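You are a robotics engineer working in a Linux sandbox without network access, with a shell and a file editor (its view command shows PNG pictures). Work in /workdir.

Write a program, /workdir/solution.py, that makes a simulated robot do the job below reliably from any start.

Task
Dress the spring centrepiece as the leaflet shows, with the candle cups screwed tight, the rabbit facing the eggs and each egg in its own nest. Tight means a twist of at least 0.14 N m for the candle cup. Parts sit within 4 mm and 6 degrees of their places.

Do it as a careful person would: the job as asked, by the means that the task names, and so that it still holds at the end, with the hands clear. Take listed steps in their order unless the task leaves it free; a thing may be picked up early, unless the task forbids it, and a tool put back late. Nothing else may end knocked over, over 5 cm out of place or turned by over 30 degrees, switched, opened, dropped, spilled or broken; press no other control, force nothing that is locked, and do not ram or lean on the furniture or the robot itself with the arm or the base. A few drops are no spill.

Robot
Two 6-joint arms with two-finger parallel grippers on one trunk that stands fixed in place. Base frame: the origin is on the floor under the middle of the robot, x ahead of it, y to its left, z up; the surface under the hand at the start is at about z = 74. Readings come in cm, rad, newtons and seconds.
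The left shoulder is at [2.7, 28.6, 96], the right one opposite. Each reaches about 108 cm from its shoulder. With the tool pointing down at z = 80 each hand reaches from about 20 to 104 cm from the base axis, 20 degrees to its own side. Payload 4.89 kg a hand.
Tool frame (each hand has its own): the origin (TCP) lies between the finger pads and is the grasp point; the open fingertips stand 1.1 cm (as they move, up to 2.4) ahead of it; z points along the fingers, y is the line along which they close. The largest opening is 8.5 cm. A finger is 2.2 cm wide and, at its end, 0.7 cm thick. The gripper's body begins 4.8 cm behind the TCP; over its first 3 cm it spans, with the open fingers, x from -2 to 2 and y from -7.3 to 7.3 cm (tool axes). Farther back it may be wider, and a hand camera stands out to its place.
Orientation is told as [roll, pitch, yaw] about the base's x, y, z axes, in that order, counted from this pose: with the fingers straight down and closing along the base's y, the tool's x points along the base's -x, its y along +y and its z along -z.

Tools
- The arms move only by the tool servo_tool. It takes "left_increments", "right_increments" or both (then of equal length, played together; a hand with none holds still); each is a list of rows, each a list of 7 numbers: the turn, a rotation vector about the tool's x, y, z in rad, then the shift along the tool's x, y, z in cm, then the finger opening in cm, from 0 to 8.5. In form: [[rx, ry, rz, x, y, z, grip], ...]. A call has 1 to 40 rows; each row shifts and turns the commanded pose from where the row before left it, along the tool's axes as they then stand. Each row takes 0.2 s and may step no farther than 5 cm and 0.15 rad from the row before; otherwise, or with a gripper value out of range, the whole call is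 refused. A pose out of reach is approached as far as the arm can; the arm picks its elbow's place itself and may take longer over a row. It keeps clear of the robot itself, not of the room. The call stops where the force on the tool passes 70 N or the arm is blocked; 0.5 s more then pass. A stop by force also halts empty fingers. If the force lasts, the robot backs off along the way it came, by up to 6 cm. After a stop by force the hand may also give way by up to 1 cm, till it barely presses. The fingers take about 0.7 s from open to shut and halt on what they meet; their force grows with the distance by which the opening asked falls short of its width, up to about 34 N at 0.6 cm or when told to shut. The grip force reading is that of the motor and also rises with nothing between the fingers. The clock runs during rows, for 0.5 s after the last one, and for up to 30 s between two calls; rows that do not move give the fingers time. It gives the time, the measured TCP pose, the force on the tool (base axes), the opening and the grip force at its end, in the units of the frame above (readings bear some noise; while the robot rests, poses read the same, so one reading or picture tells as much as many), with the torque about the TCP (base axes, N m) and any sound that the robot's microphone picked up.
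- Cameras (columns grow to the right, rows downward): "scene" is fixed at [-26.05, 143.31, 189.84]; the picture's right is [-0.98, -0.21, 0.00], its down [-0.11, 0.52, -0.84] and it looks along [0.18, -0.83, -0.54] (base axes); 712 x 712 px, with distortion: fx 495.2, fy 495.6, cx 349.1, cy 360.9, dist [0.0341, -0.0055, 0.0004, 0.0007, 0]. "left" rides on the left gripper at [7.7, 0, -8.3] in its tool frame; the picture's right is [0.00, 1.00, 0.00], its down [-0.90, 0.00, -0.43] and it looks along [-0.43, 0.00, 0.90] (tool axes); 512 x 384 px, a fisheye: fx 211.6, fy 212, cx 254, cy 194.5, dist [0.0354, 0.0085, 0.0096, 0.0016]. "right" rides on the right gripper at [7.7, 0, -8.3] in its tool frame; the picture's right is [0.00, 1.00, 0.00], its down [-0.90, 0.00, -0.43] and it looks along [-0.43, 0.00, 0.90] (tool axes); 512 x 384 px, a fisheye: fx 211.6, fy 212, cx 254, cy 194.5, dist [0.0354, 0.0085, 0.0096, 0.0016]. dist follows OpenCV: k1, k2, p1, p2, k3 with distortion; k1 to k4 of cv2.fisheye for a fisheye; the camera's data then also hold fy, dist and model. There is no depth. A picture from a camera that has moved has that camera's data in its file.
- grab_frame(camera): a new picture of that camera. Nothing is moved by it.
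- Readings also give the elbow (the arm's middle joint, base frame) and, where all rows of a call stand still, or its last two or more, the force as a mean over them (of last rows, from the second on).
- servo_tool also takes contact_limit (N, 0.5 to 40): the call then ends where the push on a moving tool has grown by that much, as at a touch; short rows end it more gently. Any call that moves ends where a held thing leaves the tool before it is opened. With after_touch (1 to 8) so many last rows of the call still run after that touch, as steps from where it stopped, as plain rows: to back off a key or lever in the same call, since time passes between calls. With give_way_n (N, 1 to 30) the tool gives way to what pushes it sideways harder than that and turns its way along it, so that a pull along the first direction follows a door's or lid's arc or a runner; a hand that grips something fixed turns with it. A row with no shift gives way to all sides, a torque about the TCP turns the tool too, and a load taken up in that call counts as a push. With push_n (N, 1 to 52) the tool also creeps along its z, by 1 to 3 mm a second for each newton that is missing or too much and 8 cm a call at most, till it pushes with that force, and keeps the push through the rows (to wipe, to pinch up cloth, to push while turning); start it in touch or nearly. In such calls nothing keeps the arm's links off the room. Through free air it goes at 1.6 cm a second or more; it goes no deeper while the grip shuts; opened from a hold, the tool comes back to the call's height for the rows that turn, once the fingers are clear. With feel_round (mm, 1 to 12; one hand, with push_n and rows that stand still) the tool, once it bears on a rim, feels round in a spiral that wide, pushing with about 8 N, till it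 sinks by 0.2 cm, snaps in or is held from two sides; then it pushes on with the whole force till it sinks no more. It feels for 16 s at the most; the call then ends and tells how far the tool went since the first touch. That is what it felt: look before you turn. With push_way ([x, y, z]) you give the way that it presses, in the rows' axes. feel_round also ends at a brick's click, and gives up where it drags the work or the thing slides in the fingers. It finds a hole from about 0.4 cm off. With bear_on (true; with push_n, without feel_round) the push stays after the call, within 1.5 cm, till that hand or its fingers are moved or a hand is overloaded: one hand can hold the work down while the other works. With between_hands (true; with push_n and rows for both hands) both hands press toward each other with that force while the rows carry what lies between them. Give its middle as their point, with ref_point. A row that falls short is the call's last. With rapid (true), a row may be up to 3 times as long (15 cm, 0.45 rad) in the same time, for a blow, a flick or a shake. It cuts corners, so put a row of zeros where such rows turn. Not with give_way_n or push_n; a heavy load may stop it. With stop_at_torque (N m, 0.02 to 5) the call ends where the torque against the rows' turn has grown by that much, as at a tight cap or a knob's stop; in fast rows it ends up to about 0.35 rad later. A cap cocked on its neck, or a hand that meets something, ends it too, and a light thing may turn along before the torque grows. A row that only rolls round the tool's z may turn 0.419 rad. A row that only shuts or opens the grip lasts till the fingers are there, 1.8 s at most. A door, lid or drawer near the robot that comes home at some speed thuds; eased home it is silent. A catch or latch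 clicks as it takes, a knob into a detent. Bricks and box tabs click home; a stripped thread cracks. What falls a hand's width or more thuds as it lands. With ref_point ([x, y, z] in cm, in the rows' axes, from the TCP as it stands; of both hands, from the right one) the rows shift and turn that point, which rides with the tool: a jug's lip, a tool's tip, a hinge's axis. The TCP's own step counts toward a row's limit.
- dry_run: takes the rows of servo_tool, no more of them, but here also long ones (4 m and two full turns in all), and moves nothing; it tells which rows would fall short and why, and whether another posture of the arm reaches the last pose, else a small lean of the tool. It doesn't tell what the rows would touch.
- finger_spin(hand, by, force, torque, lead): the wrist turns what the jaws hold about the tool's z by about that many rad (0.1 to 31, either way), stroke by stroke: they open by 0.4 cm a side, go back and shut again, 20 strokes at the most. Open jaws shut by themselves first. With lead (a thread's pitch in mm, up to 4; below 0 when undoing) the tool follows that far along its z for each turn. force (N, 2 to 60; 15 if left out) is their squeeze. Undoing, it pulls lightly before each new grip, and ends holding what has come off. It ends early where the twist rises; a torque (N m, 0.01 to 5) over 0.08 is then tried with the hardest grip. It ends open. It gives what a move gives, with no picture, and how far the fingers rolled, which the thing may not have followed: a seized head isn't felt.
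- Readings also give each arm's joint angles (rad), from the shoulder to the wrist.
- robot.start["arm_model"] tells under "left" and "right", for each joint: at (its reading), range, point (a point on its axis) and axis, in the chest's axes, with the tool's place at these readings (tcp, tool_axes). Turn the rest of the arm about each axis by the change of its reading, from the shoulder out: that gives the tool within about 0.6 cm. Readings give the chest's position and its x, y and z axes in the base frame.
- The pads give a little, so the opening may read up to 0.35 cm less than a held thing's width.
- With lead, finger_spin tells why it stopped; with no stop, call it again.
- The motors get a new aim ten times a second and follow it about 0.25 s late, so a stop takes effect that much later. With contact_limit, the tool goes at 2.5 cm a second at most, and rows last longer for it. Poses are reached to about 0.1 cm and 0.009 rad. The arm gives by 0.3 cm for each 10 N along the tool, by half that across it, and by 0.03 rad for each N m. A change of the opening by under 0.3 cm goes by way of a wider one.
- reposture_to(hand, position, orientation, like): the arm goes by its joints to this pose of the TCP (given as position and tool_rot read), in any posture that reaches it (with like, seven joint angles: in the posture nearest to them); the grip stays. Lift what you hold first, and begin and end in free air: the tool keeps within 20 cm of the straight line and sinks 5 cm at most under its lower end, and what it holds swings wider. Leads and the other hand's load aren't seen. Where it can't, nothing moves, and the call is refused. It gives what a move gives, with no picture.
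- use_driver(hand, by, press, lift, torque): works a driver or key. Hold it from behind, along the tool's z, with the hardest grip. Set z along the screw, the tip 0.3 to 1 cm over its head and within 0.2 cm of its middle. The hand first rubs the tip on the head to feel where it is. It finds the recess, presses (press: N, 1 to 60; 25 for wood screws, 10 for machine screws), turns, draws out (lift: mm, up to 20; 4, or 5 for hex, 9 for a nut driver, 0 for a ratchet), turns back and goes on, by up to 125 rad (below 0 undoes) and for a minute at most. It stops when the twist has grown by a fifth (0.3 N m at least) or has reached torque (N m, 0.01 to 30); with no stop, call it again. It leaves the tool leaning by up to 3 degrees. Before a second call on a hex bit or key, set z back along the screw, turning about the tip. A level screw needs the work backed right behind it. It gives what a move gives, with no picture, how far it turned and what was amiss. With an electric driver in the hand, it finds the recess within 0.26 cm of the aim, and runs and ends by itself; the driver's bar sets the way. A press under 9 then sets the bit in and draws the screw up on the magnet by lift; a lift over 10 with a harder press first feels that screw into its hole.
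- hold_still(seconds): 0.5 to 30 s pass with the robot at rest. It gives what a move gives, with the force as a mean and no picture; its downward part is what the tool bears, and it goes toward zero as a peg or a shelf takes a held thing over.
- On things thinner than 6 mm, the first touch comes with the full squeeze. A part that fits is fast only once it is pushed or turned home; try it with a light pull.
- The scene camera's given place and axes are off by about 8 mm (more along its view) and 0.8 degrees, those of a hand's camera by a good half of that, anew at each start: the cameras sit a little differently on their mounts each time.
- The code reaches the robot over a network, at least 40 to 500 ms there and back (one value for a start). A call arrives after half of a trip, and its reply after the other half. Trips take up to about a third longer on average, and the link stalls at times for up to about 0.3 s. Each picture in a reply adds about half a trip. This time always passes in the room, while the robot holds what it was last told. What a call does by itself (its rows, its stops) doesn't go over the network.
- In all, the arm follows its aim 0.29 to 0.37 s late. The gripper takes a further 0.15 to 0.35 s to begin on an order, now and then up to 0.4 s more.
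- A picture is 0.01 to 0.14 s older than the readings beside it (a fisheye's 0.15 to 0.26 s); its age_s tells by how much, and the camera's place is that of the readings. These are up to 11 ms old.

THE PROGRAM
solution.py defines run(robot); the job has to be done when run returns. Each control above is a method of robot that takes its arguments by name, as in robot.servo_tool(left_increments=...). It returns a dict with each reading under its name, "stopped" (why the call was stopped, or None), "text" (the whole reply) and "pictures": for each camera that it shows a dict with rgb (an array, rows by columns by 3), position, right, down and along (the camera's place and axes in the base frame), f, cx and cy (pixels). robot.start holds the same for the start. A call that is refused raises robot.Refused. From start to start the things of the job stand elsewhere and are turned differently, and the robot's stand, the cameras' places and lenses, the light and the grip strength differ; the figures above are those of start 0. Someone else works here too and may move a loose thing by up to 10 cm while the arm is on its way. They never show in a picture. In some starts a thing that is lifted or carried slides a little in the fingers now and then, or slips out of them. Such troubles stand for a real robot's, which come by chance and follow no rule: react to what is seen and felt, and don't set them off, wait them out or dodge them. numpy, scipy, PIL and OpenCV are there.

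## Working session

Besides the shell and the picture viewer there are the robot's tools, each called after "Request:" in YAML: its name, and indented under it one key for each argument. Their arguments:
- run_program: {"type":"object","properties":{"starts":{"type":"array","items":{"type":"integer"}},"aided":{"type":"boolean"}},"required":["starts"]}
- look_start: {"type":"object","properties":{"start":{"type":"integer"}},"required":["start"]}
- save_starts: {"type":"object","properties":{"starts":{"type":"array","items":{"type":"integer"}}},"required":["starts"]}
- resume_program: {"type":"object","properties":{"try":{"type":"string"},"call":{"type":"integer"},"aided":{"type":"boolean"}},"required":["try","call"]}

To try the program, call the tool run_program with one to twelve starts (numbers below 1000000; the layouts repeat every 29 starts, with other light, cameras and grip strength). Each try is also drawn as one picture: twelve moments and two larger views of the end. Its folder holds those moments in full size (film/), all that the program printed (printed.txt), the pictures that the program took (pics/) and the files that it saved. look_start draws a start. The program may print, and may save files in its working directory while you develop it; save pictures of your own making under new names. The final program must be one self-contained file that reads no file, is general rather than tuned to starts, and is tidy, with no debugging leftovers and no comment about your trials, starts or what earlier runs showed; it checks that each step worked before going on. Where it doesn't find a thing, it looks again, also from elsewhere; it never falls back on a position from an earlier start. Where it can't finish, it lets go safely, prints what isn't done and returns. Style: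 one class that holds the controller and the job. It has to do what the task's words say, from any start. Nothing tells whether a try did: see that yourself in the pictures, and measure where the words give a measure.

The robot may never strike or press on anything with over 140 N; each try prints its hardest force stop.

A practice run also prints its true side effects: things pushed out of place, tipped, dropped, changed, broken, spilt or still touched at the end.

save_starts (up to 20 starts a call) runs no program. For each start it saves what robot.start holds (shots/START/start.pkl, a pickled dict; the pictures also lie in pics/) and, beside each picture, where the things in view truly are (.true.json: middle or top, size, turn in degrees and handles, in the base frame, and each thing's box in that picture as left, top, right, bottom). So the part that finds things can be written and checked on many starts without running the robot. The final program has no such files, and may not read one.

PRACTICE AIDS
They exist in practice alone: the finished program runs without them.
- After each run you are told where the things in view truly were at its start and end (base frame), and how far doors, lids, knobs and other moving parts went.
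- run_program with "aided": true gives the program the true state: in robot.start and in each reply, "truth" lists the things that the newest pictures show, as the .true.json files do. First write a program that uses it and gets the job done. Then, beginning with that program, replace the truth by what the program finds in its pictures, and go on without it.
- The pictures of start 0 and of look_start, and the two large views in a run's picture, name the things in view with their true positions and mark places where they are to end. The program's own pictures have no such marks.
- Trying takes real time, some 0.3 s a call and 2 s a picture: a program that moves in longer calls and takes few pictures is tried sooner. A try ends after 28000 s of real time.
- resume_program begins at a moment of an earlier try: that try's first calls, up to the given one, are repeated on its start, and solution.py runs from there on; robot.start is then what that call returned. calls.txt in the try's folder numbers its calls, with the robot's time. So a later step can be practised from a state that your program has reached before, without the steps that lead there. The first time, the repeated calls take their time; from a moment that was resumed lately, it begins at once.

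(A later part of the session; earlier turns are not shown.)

View /workdir/dev/a.png

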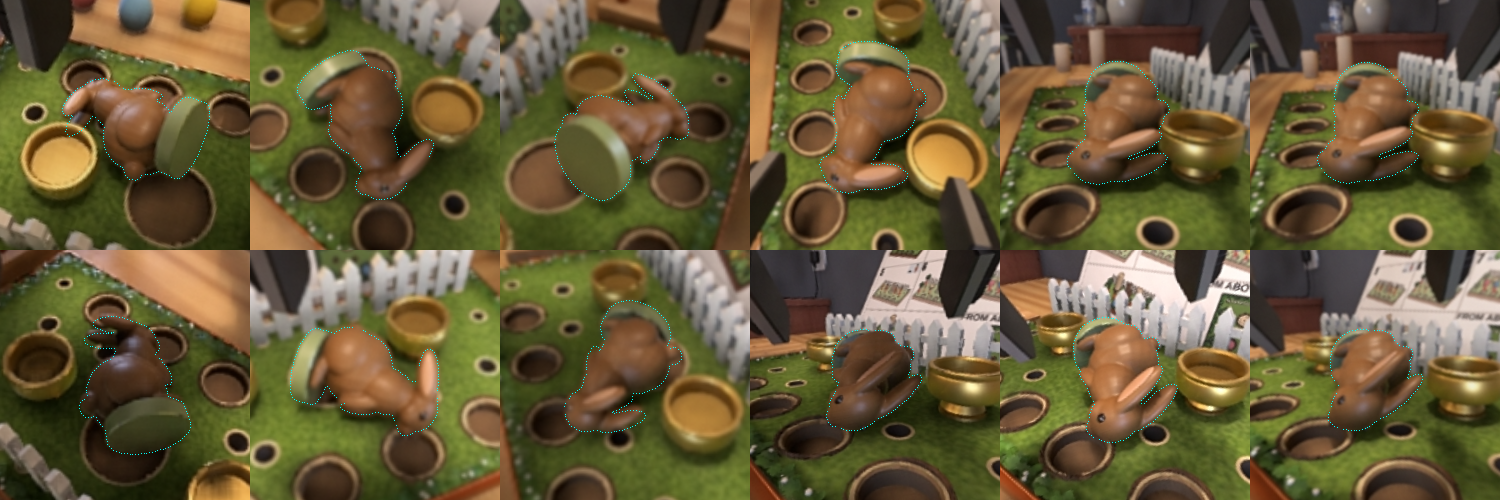

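```bash
cd /workdir && ls && wc -l src/*.py && cat dev/mk.sh && cat src/a_head.py src/b_shapes.py src/b_things.py
```

```text
__pycache__
dev
pics
runs
shots
solution.py
src
start0
  120 src/a_head.py
   26 src/b_shapes.py
  139 src/b_things.py
  172 src/c_cam.py
  146 src/d_fit.py
  118 src/e_find.py
   55 src/f_arm.py
  190 src/g_room.py
  679 src/s_job.py
 1645 total
#!/bin/bash
cd /workdir
if [ "$1" = final ]; then cat src/*.py > solution.py; else cat src/*.py dev/hooks.py $1 > solution.py; fi
python -m py_compile solution.py && wc -l solution.py
"""Dress the spring centrepiece as its leaflet shows.

Both hand cameras are calibrated on the ringed holes of the moss bed. Every part is found by fitting its outline to
the pictures, taken with a grasp that is planned for reach and clearance, looked at in the fingers, set down by
touch and looked at once more in its place. Lengths are in cm, angles in rad, forces in N.
"""
import itertools
from types import SimpleNamespace as Record

import cv2
import numpy as np
from numpy.linalg import inv
from scipy.optimize import least_squares, linear_sum_assignment
from scipy.spatial import ConvexHull, cKDTree
from scipy.spatial.distance import cdist
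from scipy.spatial.transform import Rotation

UP = np.array([0.0, 0.0, 1.0])
DOWN = np.diag([-1.0, 1.0, -1.0])
HANDS = ("left", "right")
SIDE = {"left": 1, "right": -1}
OTHER = {"left": "right", "right": "left"}


# ---------------------------------------------------------------- geometry

def unit(v):
    v = np.asarray(v, float)
    return v / (np.linalg.norm(v, axis=-1, keepdims=True) + 1e-12)


def turn(vector):
    return cv2.Rodrigues(np.asarray(vector, float))[0]


def turn_vector(matrix):
    return Rotation.from_matrix(matrix).as_rotvec()


def yawed(angle):
    return turn(UP * angle)


def wrapped(angle):
    return (angle + np.pi) % (2 * np.pi) - np.pi


def swing(a, b):
    """The shortest turn from direction a to direction b, as a rotation vector."""
    normal = np.cross(a, b)
    return unit(normal) * np.arctan2(np.linalg.norm(normal), np.dot(a, b))


def frame(place, axes=None):
    pose = np.eye(4)
    pose[:3, 3] = place
    if axes is not None:
        pose[:3, :3] = axes
    return pose


def carried(pose, points):
    return np.asarray(points, float) @ pose[:3, :3].T + pose[:3, 3]


def shifted(pose, by):
    return frame(by) @ pose


def nudged(pose, step):
    """The pose shifted and turned in its own axes."""
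    return pose @ frame(step[:3], turn(step[3:6]))


def pointing(place, yaw=0.0, pitch=0.0):
    """A tool pose with the fingers down, pitched about their closing line and then yawed."""
    return frame(place, yawed(yaw) @ turn([0, pitch, 0]) @ DOWN)


def heading(pose):
    return np.arctan2(pose[1, 0], pose[0, 0])


def lean(pose):
    return np.arccos(np.clip(pose[2, 2], -1, 1))


def twist(a, b):
    return np.linalg.norm(turn_vector(a[:3, :3].T @ b[:3, :3]))


def gap(a, b):
    return np.linalg.norm(a[:3, 3] - b[:3, 3])


def grid(*axes):
    return np.stack(np.meshgrid(*axes, indexing="ij"), -1)


def lathe(profile, n=32):
    """Points on a body of revolution about z; the profile lists (radius, height)."""
    a = np.arange(n) * 2 * np.pi / n
    return np.vstack([np.c_[r * np.cos(a), r * np.sin(a), np.full(n, z)] for r, z in profile])


def ovoid(centre, radii, pitch=0.0):
    ball = lathe([(np.sin(a), np.cos(a)) for a in np.linspace(0, np.pi, 13)], 20)
    return (ball * radii) @ turn([0, pitch, 0]).T + centre


def block(x, y, z):
    return grid(x, y, z).reshape(-1, 3).astype(float)


def inside(polygon, points, margin=0.0):
    edge = np.roll(polygon, -1, 0) - polygon
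    out = unit(np.c_[edge[:, 1], -edge[:, 0]])
    return (points @ out.T - (polygon * out).sum(1)).max(1) < margin


# ---------------------------------------------------------------- the bed and the hand

BED_TOP = 2.83
RINGS = np.array([(a, side * b, radius) for side in (1, -1) for a, b, radius in [
    (7.88, 15.2, 0.52), (7.88, 6.8, 0.52), (7.88, 4.2, 0.52), (3.49, 14.9, 0.62), (-6.6, 14.9, 0.62),
    (-2.0, 12.2, 0.84), (-2.81, 6.25, 0.84), (-6.6, 9.39, 1.93), (-6.6, 3.12, 1.93)]] + [(2.18, 0, 3.08)])


def fingertip(width):
    """How far the fingertips stand ahead of the TCP at this opening."""
    return np.sqrt(5.7 ** 2 - (width / 2 - 0.55) ** 2) - 3.25


def gripper_pieces(width):
    """Convex pieces of the gripper that its own camera can see, in the tool frame."""
    tip, y = fingertip(width), width / 2
    pieces = [block([-2.1, 2.1], np.linspace(-2.6, 2.6, 5), [-4.8, -8])]
    for s in (1, -1):
        knuckle = block([-1.6, 1.6], [s * y, s * (y + 2.3)], [tip - 3.9, tip - 5])
        pieces.append(np.vstack([block([-1.15, 1.15], [s * y, s * (y + 0.8)], [tip]),
                                 block([-1.15, 1.15], [s * y, s * (y + 1.5)], [tip - 1.2, tip - 4.2])]))
        pieces.append(np.vstack([knuckle, block([-2, 2], s * np.linspace(1.5, 7.3, 4), [-6.8])]))
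        pieces.append(block([-2, 2], s * np.linspace(1.5, 7.5, 4), [-6.8, -9.5]))
    return pieces


# ---------------------------------------------------------------- the things

# Shades of each material from dark to light, as they look when the table's wood has its middle shade.
TINTS = {
    "wood": [(120, 82, 50), (197, 145, 93), (252, 205, 145)],
    "moss": [(75, 90, 35), (135, 153, 65), (190, 205, 100)],
    "paper": [(150, 135, 125), (215, 205, 205), (250, 250, 250)],
    "paint": [(135, 112, 96), (211, 200, 200), (250, 245, 245)],
    "wax": [(140, 108, 82), (238, 212, 188), (255, 250, 235)],
    "brass": [(75, 52, 20), (150, 105, 35), (249, 200, 92), (250, 250, 190), (245, 250, 250)],
    "fur": [(62, 38, 22), (112, 70, 40), (160, 108, 72)],
    "turf": [(70, 66, 42), (139, 133, 99)],
    "bark": [(70, 44, 25), (120, 80, 54)],
    "box": [(28, 36, 16), (62, 82, 30), (100, 130, 68)],
    "leaf": [(45, 54, 20), (100, 105, 41)],
    "carrot": [(115, 48, 16), (190, 95, 42), (250, 150, 85)],
    "twine": [(85, 65, 45), (165, 130, 92)],
    "pink": [(160, 78, 70), (255, 171, 191)],
    "blue": [(85, 95, 100), (140, 185, 232)],
    "yellow": [(170, 120, 27), (250, 222, 96)],
    "green": [(115, 125, 62), (182, 231, 154)],
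}


def skin(pieces, step):
    """Points about a step apart on the faces of these convex pieces."""
    points = []
    for piece in pieces:
        faces = ConvexHull(piece).equations
        nodes = block(*[np.linspace(a, b, int((b - a) / step) + 2) for a, b in zip(piece.min(0), piece.max(0))])
        out = nodes @ faces[:, :3].T + faces[:, 3]
        near = np.abs(out.max(1)) < 0.55 * step
        points.append((nodes - faces[out.argmax(1), :3] * out.max(1)[:, None])[near])
    return np.vstack(points)


def grasps(point, width, backs, tilts, yaws=(0,), skews=(0,), spare=1.0, cost=0.0):
    """Ways to grip a thing at a point: the TCP stays back from it, and the tool tilts either way from the thing's axis."""
    return [Record(tool=nudged(pointing(point, yaw, np.radians(tilt)), [0, 0, -back, 0, 0, skew]), point=point,
                   width=width, opening=width + spare, cost=cost + abs(back - backs[0]) + abs(skew))
            for yaw, back, skew, tilt in itertools.product(yaws, backs, skews, sorted({*tilts, *np.negative(tilts)}))]


def make_kind(name, pieces, tints, core, holds=(), turns=24, rims=(), roam=1.2, rests=(), racked=0.0, seat=0.0,
              mouth=BED_TOP, wobble=0.02, play=(0.34, 0.08)):
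    """A kind of thing: convex pieces about its lowest point, with z up as it stands in the bed.

    core is a point well inside its main colour, and roam how far that colour's peak may lie from it. turns tells
    how many turns about z look alike, rims are rings seen inside its outline, rests the ways in which it may lie.
    Its lowest point waits at the height racked, meets its place at mouth and ends at seat. wobble is how far a
    fitted lean may be off, and play how far it may seem shifted and turned when it sits in its place.
    """
    corners = np.vstack(pieces)
    middle = (corners.min(0) + corners.max(0)) / 2
    radius = np.linalg.norm(corners - middle, axis=1).max()
    return Record(name=name, pieces=pieces, tints=tints, core=np.array(core, float), holds=holds, turns=turns,
                  rims=list(rims), roam=roam, rests=[turn(rest) for rest in rests], racked=racked, seat=seat, mouth=mouth,
                  wobble=wobble, play=np.array(play), middle=middle, radius=radius, corners=corners,
                  cloud=skin(pieces, max(0.6, radius / 28)))


def rabbit_pieces():
    pair = lambda x, y, z, radii, pitch: [ovoid([x, s * y, z], radii, pitch) for s in (1, -1)]
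    body = [lathe([(2.73, 0), (2.73, 1.17)]), ovoid([-0.94, 0, 3.61], [2.73, 2.21, 2.48]),
            ovoid([0.22, 0, 5.91], [1.67, 1.62, 2.42], 0.1), ovoid([-3.64, 0, 2.42], [0.61, 0.64, 0.66]),
            *pair(-1.12, 1.64, 2.88, [1.92, 1.11, 1.62], 0.05), *pair(1.78, 0.73, 4.68, [0.45, 0.37, 1.37], -0.25)]
    head = [ovoid([0.74, 0, 8.34], [1.79, 1.42, 1.59]), ovoid([2.0, 0, 8.18], [0.89, 0.75, 0.72]),
            *pair(-1.41, 0.92, 8.68, [1.93, 0.47, 0.7], -0.26)]
    return body + [carried(frame([0, -0.08, 0], yawed(0.34)), piece) for piece in head]


def fence_pieces():
    picket = np.vstack([block([-0.4, 0.4], [-0.6, 0.6], [1.6, 6.65]), block([-0.4, 0.4], [0], [7.4])])
    return ([picket + [0, y, 0] for y in (-4.2, -2.1, 0, 2.1, 4.2)]
            + [block([-0.22, 0.22], [-4.95, 4.95], [z, z + 0.8]) for z in (2.5, 5.0)]
            + [lathe([(0.32, 0), (0.32, 1.7)], 12) + [0, y, 0] for y in (-4.2, 4.2)])


def leaflet_pieces():
    side = lambda corners: np.array([(x, y, z) for x, z in corners for y in np.linspace(-20.8, 20.8, 3)])
    return [side([(0, 0), (0.3, 0), (15, 25.7), (15.3, 25.7)]), side([(0.3, 0), (7.5, 12.5), (18.8, 0)])]


def candle(name, height):
    holds = grasps([0, 0, height - 2.5], 4.0, (0, 1.2), TILTS)
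    return make_kind(name, [lathe([(2.0, 0), (2.0, height)])], ["wax"], [0, 0, height / 2], holds, roam=2.0,
                     rests=[LYING], seat=4.67, mouth=6.15)


def egg(colour):
    profile = [(0.57, 0), (1.04, 0.3), (1.47, 0.8), (1.63, 1.4), (1.68, 2), (1.63, 2.6), (1.48, 3.2), (1.22, 3.8),
               (0.87, 4.3), (0.38, 4.6), (0.05, 4.7)]
    holds = grasps([0, 0, 2.1], 3.35, (1.65, 1.3), TILTS)
    return make_kind(colour + " egg", [lathe(profile)], [colour], [0, 0, 2.2], holds, rests=[LYING, [0, 1.0, 0]],
                     seat=1.7, wobble=0.08, play=(0.45, 0.12))


LYING, TILTS = [0, np.pi / 2, 0], (0, 15, 30, 45, 57, 70)
TALL, SHORT = candle("tall candle", 10.5), candle("short candle", 7.0)
GREEN, YELLOW, BLUE, PINK = (egg(colour) for colour in ("green", "yellow", "blue", "pink"))
BALL = make_kind("boxwood ball", [ovoid([0, 0, 5.8], 1.85), lathe([(0.4, 0), (0.4, 4.2)], 12)], ["box", "bark"], [0, 0, 5.8],
                 grasps([0, 0, 5.8], 3.6, (1.2, 1.55), (0, 20, 35, 45, 55, 70, 90, 120))
                 + grasps([0, 0, 5.8], 3.6, (1.4,), (70, 90), skews=(0.6, -0.6))
                 + grasps([0, 0, 5.8], 3.6, (1.8,), (90,), skews=(0, 0.3, -0.3), spare=0.7, cost=3.0)
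                 + grasps([0, 0, 2.6], 0.8, (1.5, 1.95), (90,), spare=0.7, cost=1.5),
                 roam=0.8, rests=[[0, tilt, 0] for tilt in (1.57, 0.75, 1.3, 1.85, 2.35)], racked=0.8, seat=1.0,
                 play=(0.45, 0.09))
CARROT = make_kind("carrot", [lathe([(0.3, 0), (0.69, 2), (0.85, 3.5), (0.91, 4.4), (0.78, 5.0)], 16),
                              lathe([(0.25, 5), (0.58, 7.35)], 12)], ["carrot", "leaf"], [0, 0, 3.7],
                   grasps([0, 0, 4.3], 1.8, (1.1, 1.9, 2.15), TILTS + (90,)), rests=[[0, 1.42, 0]], racked=0.8, seat=1.0)
CUP = make_kind("candle cup", [lathe([(2.4, 1.35), (2.53, 1.6), (2.53, 3.2)]), lathe([(1.45, 0), (1.45, 0.4), (0.8, 1.35)])],
                ["brass"], [0, 0, 2.2], grasps([0, 0, 2.4], 5.0, (0.45, 1.2), TILTS),
                rims=[lathe([ring]) for ring in ((2.53, 3.2), (2.13, 3.1), (2.13, 1.77))], roam=1.6,
                rests=[[0, 0.9, 0], LYING, [0, np.pi, 0]], seat=3.33, mouth=4.1, wobble=0.04, play=(0.4, 0.12))
RABBIT = make_kind("rabbit", rabbit_pieces(), ["fur", "turf"], [-0.4, 0, 4.8],
                   grasps([0.6, 0, 6.2], 3.35, (1.2,), (0, 15, 30, 45), (0, np.pi), spare=2.4)
                   + grasps([-0.7, 0, 4.3], 5.8, (1.4,), (30, 45, 60), (np.pi / 2, -np.pi / 2), spare=1.8, cost=2.0),
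                   turns=1, roam=2.0, rests=[[1.57, 0, 0], [-1.57, 0, 0], [0, -1.3, 0], LYING], seat=2.03,
                   play=(0.34, 0.055))
FENCE = make_kind("fence", fence_pieces(), ["paint"], [0, 0, 4.5],
                  grasps([0, 0, 5.5], 0.8, (0.5, 1.5), (0, 15, 30, 45), (np.pi / 2,), spare=1.2)
                  + grasps([0, 2.1, 5.5], 0.8, (0.8,), (0, 15), (np.pi / 2, -np.pi / 2), spare=1.2, cost=1.0)
                  + grasps([0, 2.4, 4.5], 5.8, (1.6,), (90,), skews=(np.pi / 2, -np.pi / 2)),
                  turns=2, roam=3.6, rests=[[0, tilt, 0] for tilt in (1.57, 0.5, 1.2, 1.95)], racked=1.0, seat=1.2)
SPOOL = make_kind("spool", [lathe([(3.2, 0), (4.0, 1.2), (4.0, 5.8), (3.2, 7.0)])], ["twine"], [0, 0, 3.5], roam=2.0)
LEAFLET = make_kind("leaflet", leaflet_pieces(), ["paper"], [3, 0, 4], turns=1)

# The leaflet's steps in their order: what goes where on the bed (ahead of its middle, to the left) and facing how.
STEPS = [(CUP, 2.4, -7.8, 0), (CUP, 2.4, 7.8, 0),
         (FENCE, 7.88, -11, 0), (FENCE, 7.88, 0, 0), (FENCE, 7.88, 11, 0),
         (RABBIT, 2.18, 0, np.pi),
         (CARROT, -2.0, 12.2, 0), (CARROT, -2.81, 6.25, 0), (CARROT, -2.81, -6.25, 0), (CARROT, -2.0, -12.2, 0),
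         (BALL, 3.49, 14.9, 0), (BALL, 3.49, -14.9, 0), (BALL, -6.6, 14.9, 0), (BALL, -6.6, -14.9, 0),
         (GREEN, -6.6, -9.39, 0), (YELLOW, -6.6, -3.12, 0), (BLUE, -6.6, 3.12, 0), (PINK, -6.6, 9.39, 0),
         (SHORT, 2.4, -7.8, 0), (TALL, 2.4, 7.8, 0)]
STOCK = [(SPOOL, 1), (CARROT, 4), (BALL, 4), (GREEN, 1), (YELLOW, 1), (BLUE, 1), (PINK, 1), (FENCE, 3), (RABBIT, 1),
         (TALL, 1), (SHORT, 1), (CUP, 2)]
```

```bash
cd /workdir && cat src/c_cam.py src/d_fit.py src/e_find.py
```

```text
# ---------------------------------------------------------------- pictures

TONE_SPREAD = np.float32([0.16, 0.08, 0.08])


def project(view, points):
    """Pixel of each point in a fisheye picture."""
    d = (np.asarray(points, float) - view.pose[:3, 3]) @ view.pose[:3, :3]
    r = np.hypot(d[..., 0], d[..., 1]) + 1e-9
    t = np.minimum(np.arctan2(r, d[..., 2]), 1.5)
    t2, k = t * t, view.dist
    scale = t * (1 + t2 * (k[0] + t2 * (k[1] + t2 * (k[2] + t2 * k[3])))) / r
    return view.centre + view.focal * d[..., :2] * scale[..., None]


def sample(image, pixels):
    """Bilinear samples of an image, zero outside it."""
    flat = np.asarray(pixels, np.float32).reshape(-1, 2)
    padded = np.zeros((1024 * (len(flat) // 1024 + 1), 2), np.float32)
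    padded[:len(flat)] = flat
    out = cv2.remap(image, padded.reshape(-1, 1024, 2), None, cv2.INTER_LINEAR)
    return out.reshape((-1,) + image.shape[2:])[:len(flat)].reshape(np.shape(pixels)[:-1] + image.shape[2:])


def silhouette(view, pieces, grow=0):
    """Mask of the pixels that these convex point sets cover."""
    mask = np.zeros(view.rgb.shape[:2], np.uint8)
    for piece in pieces:
        hull = cv2.convexHull(project(view, piece).astype(np.float32))
        cv2.fillConvexPoly(mask, np.round(hull * 8).astype(np.int32), 1, shift=3)
    if grow:
        mask = cv2.dilate(mask, cv2.getStructuringElement(cv2.MORPH_ELLIPSE, (2 * grow + 1,) * 2))
    return mask > 0


def tones(rgb):
    """Log brightness and two log colour ratios: their steps don't depend on exposure or colour cast."""
    r, g, b = np.moveaxis(np.log(np.asarray(rgb, np.float32) + 25), -1, 0)
    return np.stack([(r + 2 * g + b) / 4, 2.0 * (r - g), 1.2 * (g - b)], -1)


def make_view(picture, hand, mount, grippers):
    """A picture with its camera, its tones balanced on the table's wood and the pixels that no gripper covers."""
    tool = grippers[hand][0]
    view = Record(hand=hand, tool=tool, pose=tool @ mount, picture=picture, grippers=grippers, maps={},
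                  rgb=picture["rgb"], dist=picture["dist"], centre=np.array([picture["cx"], picture["cy"]]),
                  focal=np.array([picture["f"], picture["fy"]]))
    rows, columns = view.rgb.shape[:2]
    free = np.linalg.norm(grid(np.arange(rows), np.arange(columns))[..., ::-1] - view.centre, axis=2) < 0.48 * columns
    free[[0, 1, -2, -1]] = False
    pieces = [carried(pose, piece) for pose, width in grippers.values() for piece in gripper_pieces(width)]
    ahead = [piece for piece in pieces if (unit(piece - view.pose[:3, 3]) @ view.pose[:3, 2]).max() > 0.3]
    view.free = (free & ~silhouette(view, ahead, 2)).astype(np.uint8)
    view.tones = tones(cv2.GaussianBlur(view.rgb.astype(np.float32), (0, 0), 0.6))
    off = (view.tones - tones(TINTS["wood"][1]))[::2, ::2][view.free[::2, ::2] > 0]
    woody = off[(np.abs(off) < [0.7, 0.16, 0.14]).all(1)]
    if len(woody) > 600:
        view.tones -= np.median(woody, 0) * [0.8, 1, 1]
    return view


def sees(view, points):
    return sample(view.free, project(view, points)) > 0


def nearness(view, tint):
    """For each pixel, how near its tones come to the shades of a material."""
    if tint not in view.maps:
        shades = tones(TINTS[tint]) / TONE_SPREAD
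        pixels = view.tones / TONE_SPREAD
        least = np.inf
        for a, b in zip(shades, shades[1:]):
            along = (pixels - a) @ unit(b - a).astype(np.float32)
            past = along - np.clip(along, 0, np.linalg.norm(b - a))
            least = np.minimum(least, np.square(pixels - a) @ np.ones(3, np.float32) - along ** 2 + past ** 2)
        view.maps[tint] = ((1 + least / 4) ** -3).astype(np.float16)
    return view.maps[tint].astype(np.float32)


def likeness(view, tints):
    """For each pixel, from 0 to 255: whether it shows one of these materials rather than table or moss."""
    key = tuple(tints)
    if key not in view.maps:
        own = np.max([nearness(view, tint) for tint in tints], 0)
        view.maps[key] = (255 * own / (own + nearness(view, "wood") + nearness(view, "moss") + 0.04)).astype(np.uint8)
    return view.maps[key]


def peak_offset(a, b, c):
    """Where the parabola through three samples peaks, from the middle one."""
    return np.clip(0.5 * (a - c) / np.minimum(a - 2 * b + c, -1e-6), -1, 1)


def find_rings(view, bed, reach, sweep):
    """The bed's cream rings near a guess of its pose: their numbers and pixels, and the pose that they suggest."""
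    res = 12
    half = np.array([12.0, 19.0]) + reach + 18 * sweep
    flat = grid(*[np.arange(-h, h, 1 / res) for h in half], [BED_TOP])[:, :, 0]
    pixels = project(view, carried(bed, flat))
    light = sample(view.rgb.astype(np.float32) @ np.float32([1, 0, 1]), pixels)
    seen = sample(view.free, pixels).astype(np.float32)
    maps = {}
    for radius in set(RINGS[:, 2]):
        n = int((radius + 0.35) * res)
        d = np.linalg.norm(grid(*[np.arange(-n, n + 1) / res] * 2), axis=2)
        ring = np.exp(-0.5 * ((d - radius) / 0.13) ** 2).astype(np.float32)
        match = np.pad(cv2.matchTemplate(light, ring, cv2.TM_CCOEFF_NORMED), n)
        maps[radius] = np.maximum(match, 0) * (cv2.blur(seen, (2 * n + 1,) * 2) > 0.97)
    broad = {radius: cv2.dilate(m, np.ones((3, 3))) for radius, m in maps.items()}
    shifts = grid(*[np.arange(-reach, reach + 0.01, 0.15)] * 2).reshape(-1, 2)
    best = (-1.0, 0.0, None)
    for angle in np.arange(-sweep, sweep + 0.001, 0.012):
        spots = RINGS[:, :2] @ yawed(angle)[:2, :2].T + half
        total = sum(sample(broad[r], ((spot + shifts) * res)[:, ::-1]) ** 2 for spot, r in zip(spots, RINGS[:, 2]))
        if total.max() > best[0]:
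            best = (total.max(), angle, shifts[total.argmax()])
    moved = frame([*best[2], 0], yawed(best[1]))
    numbers, found = [], []
    for k, (a, b, radius) in enumerate(RINGS):
        i, j = np.round((carried(moved, [a, b, 0])[:2] + half) * res).astype(int)
        window = maps[radius][i - 5:i + 6, j - 5:j + 6]
        u, v = np.unravel_index(window.argmax(), window.shape)
        if window[u, v] > 0.55 and 0 < u < 10 and 0 < v < 10 and window[u - 1:u + 2, v - 1:v + 2].min() > 0:
            spot = [i - 5 + u + peak_offset(*window[u - 1:u + 2, v]), j - 5 + v + peak_offset(*window[u, v - 1:v + 2])]
            numbers.append(k)
            found.append([*(np.array(spot) / res - half), BED_TOP])
    return Record(numbers=numbers, pixels=project(view, carried(bed, np.reshape(found, (-1, 3)))), bed=bed @ moved)


def ring_errors(view, rings, bed):
    spots = np.c_[RINGS[rings.numbers, :2], np.full(len(rings.numbers), BED_TOP)]
    return (project(view, carried(bed, spots)) - rings.pixels).ravel()


def find_bed(view, height):
    """Rings of the largest green patch in the picture."""
    flat = grid(np.arange(20, 120, 0.5), np.arange(-70, 70, 0.5), [height + BED_TOP])[:, :, 0]
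    r, g, b = sample(view.rgb, project(view, flat)).transpose(2, 0, 1)
    green = ((g > 0.98 * r) & (g > 1.3 * b + 5) & sees(view, flat)).astype(np.uint8)
    count, labels, stats, _ = cv2.connectedComponentsWithStats(cv2.morphologyEx(green, cv2.MORPH_OPEN, np.ones((3, 3))))
    if count < 2:
        return None
    patch = flat[labels == 1 + stats[1:, cv2.CC_STAT_AREA].argmax()][:, :2]
    centre, size, angle = cv2.minAreaRect(patch.astype(np.float32))
    angle = np.radians(angle) + (np.pi / 2 if size[0] > size[1] else 0)
    options = [find_rings(view, frame([*centre, height], yawed(angle + k)), 5.0, 0.12) for k in (0, np.pi)]
    best = max(options, key=lambda rings: len(rings.numbers))
    return best if len(best.numbers) >= 8 else None


def calibrate(views, mounts, bed, reach, sweep):
    """The cameras' mounts and the bed's pose that best explain the rings, and how many fit in each camera."""
    sightings = [(view, find_rings(view, bed, reach, sweep)) for view in views]
    sightings = [(view, rings) for view, rings in sightings if len(rings.numbers) > 3]
    slack = np.array([1, 1, 1, 0.02, 0.02, 0.02] * 2 + [3, 3, 0.1, 0.1])

    def unpack(p):
        return ({hand: nudged(mounts[hand], p[6 * i:6 * i + 6]) for i, hand in enumerate(HANDS)},
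                nudged(bed, [*p[12:15], 0, 0, p[15]]))

    def errors(p):
        tried, pose = unpack(p)
        for view, _ in sightings:
            view.pose = view.tool @ tried[view.hand]
        return np.concatenate([0.3 * p / slack] + [ring_errors(view, rings, pose) for view, rings in sightings])

    solved = least_squares(errors, np.zeros(16), loss="soft_l1", f_scale=0.3, x_scale=slack).x
    fitting = np.linalg.norm(errors(solved)[16:].reshape(-1, 2), axis=1) < 1.0
    hands = np.array([view.hand for view, rings in sightings for _ in rings.numbers], str)
    return (*unpack(solved), [fitting[hands == hand].sum() for hand in HANDS])


# ---------------------------------------------------------------- outlines

NOTHING = np.zeros((0, 4))


def outline(kind, pose, eye, step=0.3):
    """Points on a thing's outline as seen from the eye, and the outline's normals, in the base frame."""
    eye = (eye - pose[:3, 3]) @ pose[:3, :3]
    depth = np.linalg.norm(kind.middle - eye)
    look = (kind.middle - eye) / depth
    across = unit(np.cross(look, [0.31, 0.57, 0.76]))
    plane = np.array([across, np.cross(look, across)]).T
    flatten = lambda p: (p - eye) @ plane * depth / np.maximum((p - eye) @ look, 1.0)[:, None]
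    hulls, ends, owners = [], [], []
    for i, piece in enumerate(kind.pieces + kind.rims):
        flat = flatten(piece)
        order = cv2.convexHull(flat.astype(np.float32), returnPoints=False)[:, 0]
        hulls.append(flat[order])
        loop = piece[np.append(order, order[0])]
        run = np.append(0, np.cumsum(np.linalg.norm(np.diff(flat[np.append(order, order[0])], axis=0), axis=1)))
        n = max(4, int(run[-1] / step))
        at = np.interp((np.arange(n) + 0.5) * run[-1] / n, run, np.arange(len(run)))
        ends.append(np.c_[loop[at.astype(int)], loop[at.astype(int) + 1], at % 1])
        owners += [i] * n
    ends, owners = np.vstack(ends), np.array(owners)
    a, b = ends[:, :3], ends[:, 3:6]
    points = a + (b - a) * ends[:, 6:]
    flat, keep = flatten(points), np.ones(len(points), bool)
    for i, hull in enumerate(hulls[:len(kind.pieces)]):
        keep &= (owners == i) | (owners >= len(kind.pieces)) | ~inside(hull, flat, 0.05)
    if kind.rims:
        keep &= (owners < len(hulls) - 1) | inside(hulls[-2], flat, -0.12)
    return carried(pose, points[keep]), unit(np.cross(b - eye, a - eye))[keep] @ pose[:3, :3].T


def hidden(eye, points, spheres):
    """Which of the points lie behind any of the spheres (x, y, z, radius)."""
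    rays, to = unit(points - eye), spheres[:, :3] - eye
    far = np.linalg.norm(to, axis=1) + 1e-6
    axis = unit(rays.mean(0))
    cone = np.arccos(np.clip((rays @ axis).min(), -1, 1)) + np.arcsin(np.minimum(spheres[:, 3] / far, 1))
    near = to @ axis > far * np.cos(np.minimum(cone, np.pi))
    along = rays @ to[near].T
    return ((far[near] ** 2 - along ** 2 < spheres[near, 3] ** 2) & (along > 0)
            & (along < np.linalg.norm(points - eye, axis=1)[:, None] - 0.8)).any(1)


def find_edges(view, kind, points, normals, reach):
    """For each outline point: how far out along its normal the picture has an edge, how clear it is, and px per cm."""
    pixels = project(view, points)
    way = (project(view, points + 0.02 * normals) - pixels) / 0.02
    scale = np.linalg.norm(way, axis=1) + 1e-6
    span = max(2.0, reach * np.median(scale))
    t = np.arange(-int(2 * span) - 5, int(2 * span) + 4) / 2
    lines = pixels[:, None] + t[:, None] * unit(way)[:, None]
    line = sample(view.tones, lines)
    jump = np.linalg.norm(line[:, 6:] - line[:, 2:-4], axis=2)
    own = 0.35 + 0.65 * np.minimum(sample(likeness(view, kind.tints), lines)[:, 1:-7] / 130, 1)
    t = t[4:-2]
    peak = (jump[:, 1:-1] >= jump[:, 2:]) & (jump[:, 1:-1] > jump[:, :-2])
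    merit = np.sqrt(jump[:, 1:-1]) * peak * own * np.exp(-0.5 * (t[1:-1] / span * 1.3) ** 2)
    rows, k = np.arange(len(points)), merit.argmax(1)
    a, b, c = (jump[rows, k + i] for i in range(3))
    clear = np.clip((b - 0.03) / 0.12, 0, 1) * (merit.max(1) > 0) * own[rows, k]
    return (t[k + 1] + 0.5 * peak_offset(a, b, c)) / scale, clear, scale


def draw_to_edges(kind, pose, views, slack, blockers, floor, reaches, axes):
    """Move an outline onto the edges in the pictures, looking for them within each of the reaches in turn."""
    moved = np.zeros(6)
    for reach in reaches:
        middle = carried(pose, kind.middle)
        normal, pull = np.diag(1 / np.square(slack)), -moved / np.square(slack)
        hits = shown = merit = 0.0
        for view in views:
            eye = view.pose[:3, 3]
            points, normals = outline(kind, pose, eye, max(0.3, kind.radius / 25))
            visible = sees(view, points) & (points[:, 2] > floor) & ~hidden(eye, points, blockers)
            if visible.sum() < 6:
                continue
            out, clear, scale = find_edges(view, kind, points[visible], normals[visible], reach)
            rows = np.c_[normals @ axes, np.cross(points - middle, normals) @ axes][visible]
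            noise = np.hypot(0.5 / scale, 0.06 + kind.radius / 300)
            weight = clear / (1 + (out / np.maximum(noise, 0.5 * reach)) ** 2) ** 2 / noise ** 2 / 3
            normal, pull = normal + rows.T @ (rows * weight[:, None]), pull + rows.T @ (weight * out)
            matched = clear * np.exp(-0.5 * (out / (1.5 * noise)) ** 2)
            hits, shown = hits + matched.sum() / len(points), shown + visible.mean()
            merit += (matched - 0.3).sum()
        step = np.linalg.solve(normal, pull)
        moved += step
        pose = frame(middle + axes @ step[:3], turn(axes @ step[3:])) @ shifted(pose, -middle)
    return Record(pose=pose, score=hits / max(shown, 0.4), shown=shown, merit=merit, views=views)


def fit(kind, pose, views, slack, blockers=NOTHING, floor=-np.inf, reach=0.8, axes=np.eye(3)):
    """Fit a thing's outline to pictures. slack: how far it may shift along the axes and turn about them."""
    reaches = [reach] + [r for r in (1.2, 0.8, 0.5, 0.3, 0.2, 0.15) if kind.radius / 60 < r < reach]
    fits = [draw_to_edges(kind, pose, views, slack, blockers, floor, reaches, axes)]
    if kind.rims:
        # Rings inside one another can settle a wall's thickness off, so start again all round.
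        fits += [draw_to_edges(kind, shifted(fits[0].pose, by), views, slack, blockers, floor, (0.25, 0.2, 0.15), axes)
                 for by in lathe([(0.38, 0)], 6)]
    found = max(fits, key=lambda found: found.merit)
    if kind.turns == 24:
        axis = found.pose[:3, 2]
        spin = np.arctan2(axis[1], axis[0]) if lean(found.pose) > 0.15 else 0.0
        found.pose = frame(found.pose[:3, 3], turn(swing(UP, axis)) @ yawed(spin))
    return found


def insight(kind, pose, eye, blockers):
    """What a picture from the eye would tell about the place of a thing's foot and its turn, as an information matrix."""
    points, normals = outline(kind, pose, eye, 0.5)
    rows = np.c_[normals, np.cross(points - pose[:3, 3], normals)][~hidden(eye, points, blockers)]
    return rows.T @ rows / (0.01 + (np.linalg.norm(eye - pose[:3, 3]) / 250) ** 2)


def is_absent(kind, pose, views, blockers, floor):
    """Whether the pictures plainly show a thing's spot without the thing."""
    found = draw_to_edges(kind, pose, views, [0.5, 0.5, 0.2, 0.03, 0.03, 0.1], blockers, floor, (0.6, 0.3, 0.2), np.eye(3))
    return found.shown > 0.45 and found.score < 0.3


def sweep(kind, pose, views, shifts, band):
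    """The shift at which the outline best parts the thing's colours from others: that contrast, and the pose."""
    total = np.zeros(len(shifts))
    for view in views:
        points, normals = outline(kind, pose, view.pose[:3, 3], max(0.5, kind.radius / 12))
        visible = sees(view, points)
        if visible.sum() > 5:
            pixels = project(view, points[visible])
            slopes = project(view, points[visible, None] + np.eye(3)) - pixels[:, None]
            out = band * np.einsum("nk,nkp->np", normals[visible], slopes)
            pixels = (pixels + np.tensordot(shifts, slopes, (1, 1))).astype(np.float32)
            inner, outer = (sample(likeness(view, kind.tints), pixels + s * out.astype(np.float32)) for s in (-1, 1))
            total += (inner.sum(1) - 0.8 * outer.sum(1)) / 255
    return total.max(), shifted(pose, shifts[total.argmax()])


def best_views(views, point, count):
    """The nearest views that have this point in the picture."""
    around = point + 1.5 * np.vstack([np.eye(3), -np.eye(3)])
    rank = lambda view: np.linalg.norm(view.pose[:3, 3] - point) / (sees(view, around).mean() + 0.01)
    return [view for view in sorted(views, key=rank)[:count] if sees(view, around).any()]


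# ---------------------------------------------------------------- finding things

def evidence(views, spots, blur=0.7):
    """A function that tells, for each spot, how well the pictures agree that a material is there."""
    pixels = [project(view, spots).astype(np.float32) for view in views]
    weights = [(sample(view.free, p) * (40 / np.linalg.norm(spots - view.pose[:3, 3], axis=-1)) ** 3).astype(np.float32)
               for view, p in zip(views, pixels)]
    sigmas = [blur * view.focal[0] / (view.pose[2, 3] - spots[..., 2].mean()) for view in views]
    return lambda picture: sum(w * sample(cv2.GaussianBlur(picture(view).astype(np.float32), (0, 0), sigma), p)
                               for view, p, w, sigma in zip(views, pixels, weights, sigmas)) / (sum(weights) + 0.1)


def find_table(views, height):
    """The lowest and the highest corner of the wooden table top."""
    spots = grid(np.arange(10, 135, 0.5), np.arange(-100, 100, 0.5), [height])[:, :, 0]
    wood = evidence(views, spots, 0.3)(lambda view: nearness(view, "wood")) > 0.25
    _, labels, stats, _ = cv2.connectedComponentsWithStats(
        cv2.morphologyEx(wood.astype(np.uint8), cv2.MORPH_OPEN, np.ones((5, 5))))
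    patch = spots[np.isin(labels, 1 + np.flatnonzero(stats[1:, cv2.CC_STAT_AREA] > 600))]
    return (patch.min(0), patch.max(0)) if len(patch) else None


def find_leaflet(views, bed):
    """The leaflet's stand, which faces the robot from behind the bed."""
    shifts = block(np.arange(9, 36, 0.8), np.arange(-14, 14, 0.8), [0])
    _, pose = max((sweep(LEAFLET, frame(bed[:3, 3], yawed(yaw)), views, shifts, 1.0) for yaw in (-0.06, 0, 0.06)),
                  key=lambda trial: trial[0])
    return fit(LEAFLET, pose, views, [2, 2, 0.01, 0.001, 0.001, 0.1], reach=2.0)


def over_table(view, table, leaflet):
    """Mask of the pixels that show the table top or what is on it, without the leaflet."""
    if "table" not in view.maps:
        corners = block(*np.transpose(table)[:2], table[0][2:])[[0, 1, 3, 2, 0]]
        border = np.vstack([np.linspace(a, b, 40) for a, b in zip(corners, corners[1:])])
        mask = cv2.fillPoly(np.zeros_like(view.free), [np.round(project(view, border)).astype(np.int32)], 1)
        slices = [np.clip(piece, [-99, y, 0], [99, y + 4, 99]) for piece in LEAFLET.pieces for y in np.arange(-21, 21, 4)]
        view.maps["table"] = mask * view.free * ~silhouette(view, [carried(leaflet, piece) for piece in slices], 2)
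    return view.maps["table"]


def postures(kind, fallen):
    """The turns in which a thing may be found: standing, or lying in any of its ways."""
    yaws = np.arange(24) * np.pi / 12
    standing = [yawed(yaw) for yaw in yaws[:24 // kind.turns]]
    lying = [yawed(yaw) @ rest for rest in kind.rests for yaw in yaws[:24 if abs(rest[2, 2]) < 0.99 else 1]]
    return standing + lying if fallen else standing


def floor_for(kind, pose, height):
    """The height below which a thing is hidden, where it stands in a hole."""
    return height + BED_TOP if lean(pose) < 0.15 and (kind.racked or pose[2, 3] > height + 0.6) else -np.inf


def refit(kind, pose, views, height, blockers, reach=0.8):
    """Fit a thing that is at rest, making use of the table or the rack where it stands on one."""
    floor = floor_for(kind, pose, height)
    if lean(pose) < 0.15 and abs(pose[2, 3] - height - kind.racked) < 0.6:
        pose = frame([*pose[:2, 3], height + kind.racked], yawed(heading(pose)))
        tilting = 0.02 if kind.racked else 0.001
        return fit(kind, pose, views, [2, 2, 0.01, tilting, tilting, 0.5], blockers, floor, reach)
    return fit(kind, pose, views, [2, 2, 0.5, 0.2, 0.2, 0.5], blockers, floor, reach)


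def recognise(kind, spot, fallen, views, height, blockers):
    """The best fit of a thing whose core lies near the spot: first roughly, then about the core that was found."""
    views = best_views(views, spot, 3)
    best = Record(pose=frame(spot - kind.core), score=0.0, shown=0.0, merit=0.0, views=views)
    for roam, offset in ((kind.roam, 0.0), (0.4, 0.13)):
        step = max(0.4, roam / 7)
        across = np.arange(-roam, roam + 0.01, step)
        trials = []
        for axes in yawed(offset) @ postures(kind, fallen):
            pose = frame(spot - axes @ kind.core, axes)
            foot = carried(pose, kind.corners)[:, 2].min() - height
            levels = (0, 0.9, 1.8, 2.7) if fallen else (kind.racked,)
            levels = [level - foot for level in levels if abs(level - foot) < roam + (0.6 if fallen else 2.5)]
            if levels:
                trials.append(sweep(kind, pose, views, block(across, across, levels), max(0.3, 0.6 * step)))
        trials.sort(key=lambda trial: -trial[0])
        for contrast, pose in trials[:3] + [trial for trial in trials[3:] if lean(trial[1]) < 0.15][:1]:
            found = refit(kind, pose, views, height, blockers, 2.5 * step) if contrast > 2 else best
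            best = found if found.merit > best.merit else best
        spot = carried(best.pose, kind.core)
        if not 0.3 < best.score < 0.78 or len(trials) == 1:
            break
    return best


def as_blockers(things):
    """Spheres that stand for these things where they may hide something."""
    clouds = [np.c_[carried(thing.pose, thing.kind.cloud), np.full(len(thing.kind.cloud), 0.45)] for thing in things]
    return np.vstack([NOTHING] + clouds)


def search(kind, count, fallen, views, spots, strength, height, known):
    """The best fits of up to count things of a kind, tried where its colour is strongest and no known thing is."""
    blockers = as_blockers(known)
    taken = cKDTree(np.vstack([blockers[:, :3], -UP] + [carried(thing.pose, thing.kind.core) for thing in known]))
    spots, strength = spots[strength > 0.15], strength[strength > 0.15]
    strength[taken.query(spots, distance_upper_bound=1.6)[0] < 1.5] = 0
    fits = []
    for tries in range(count + 9):
        if not strength.any() or sum(found.score > 0.68 for found in fits) >= count and tries > count:
            break
        spot = spots[strength.argmax()]
        found = recognise(kind, spot, fallen, views, height, blockers)
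        strength[np.linalg.norm((spots - spot)[:, :2], axis=1) < 2.5] = 0
        core, cloud = carried(found.pose, kind.core), carried(found.pose, kind.cloud)
        if found.score > 0.5 and found.shown > 0.7 and np.mean(taken.query(cloud)[0] < 0.6) < 0.45:
            footprint = cKDTree(cloud[:, :2])
            strength[footprint.query(spots[:, :2], distance_upper_bound=1.6)[0] < 1.5] = 0
            rivals = [other for other in fits if np.linalg.norm(carried(other.pose, kind.core) - core) < 2.5]
            fits = [other for other in fits if all(other is not rival for rival in rivals)]
            fits.append(max(rivals + [found], key=lambda found: found.merit))
    return sorted(fits, key=lambda found: -found.score)[:count]
```

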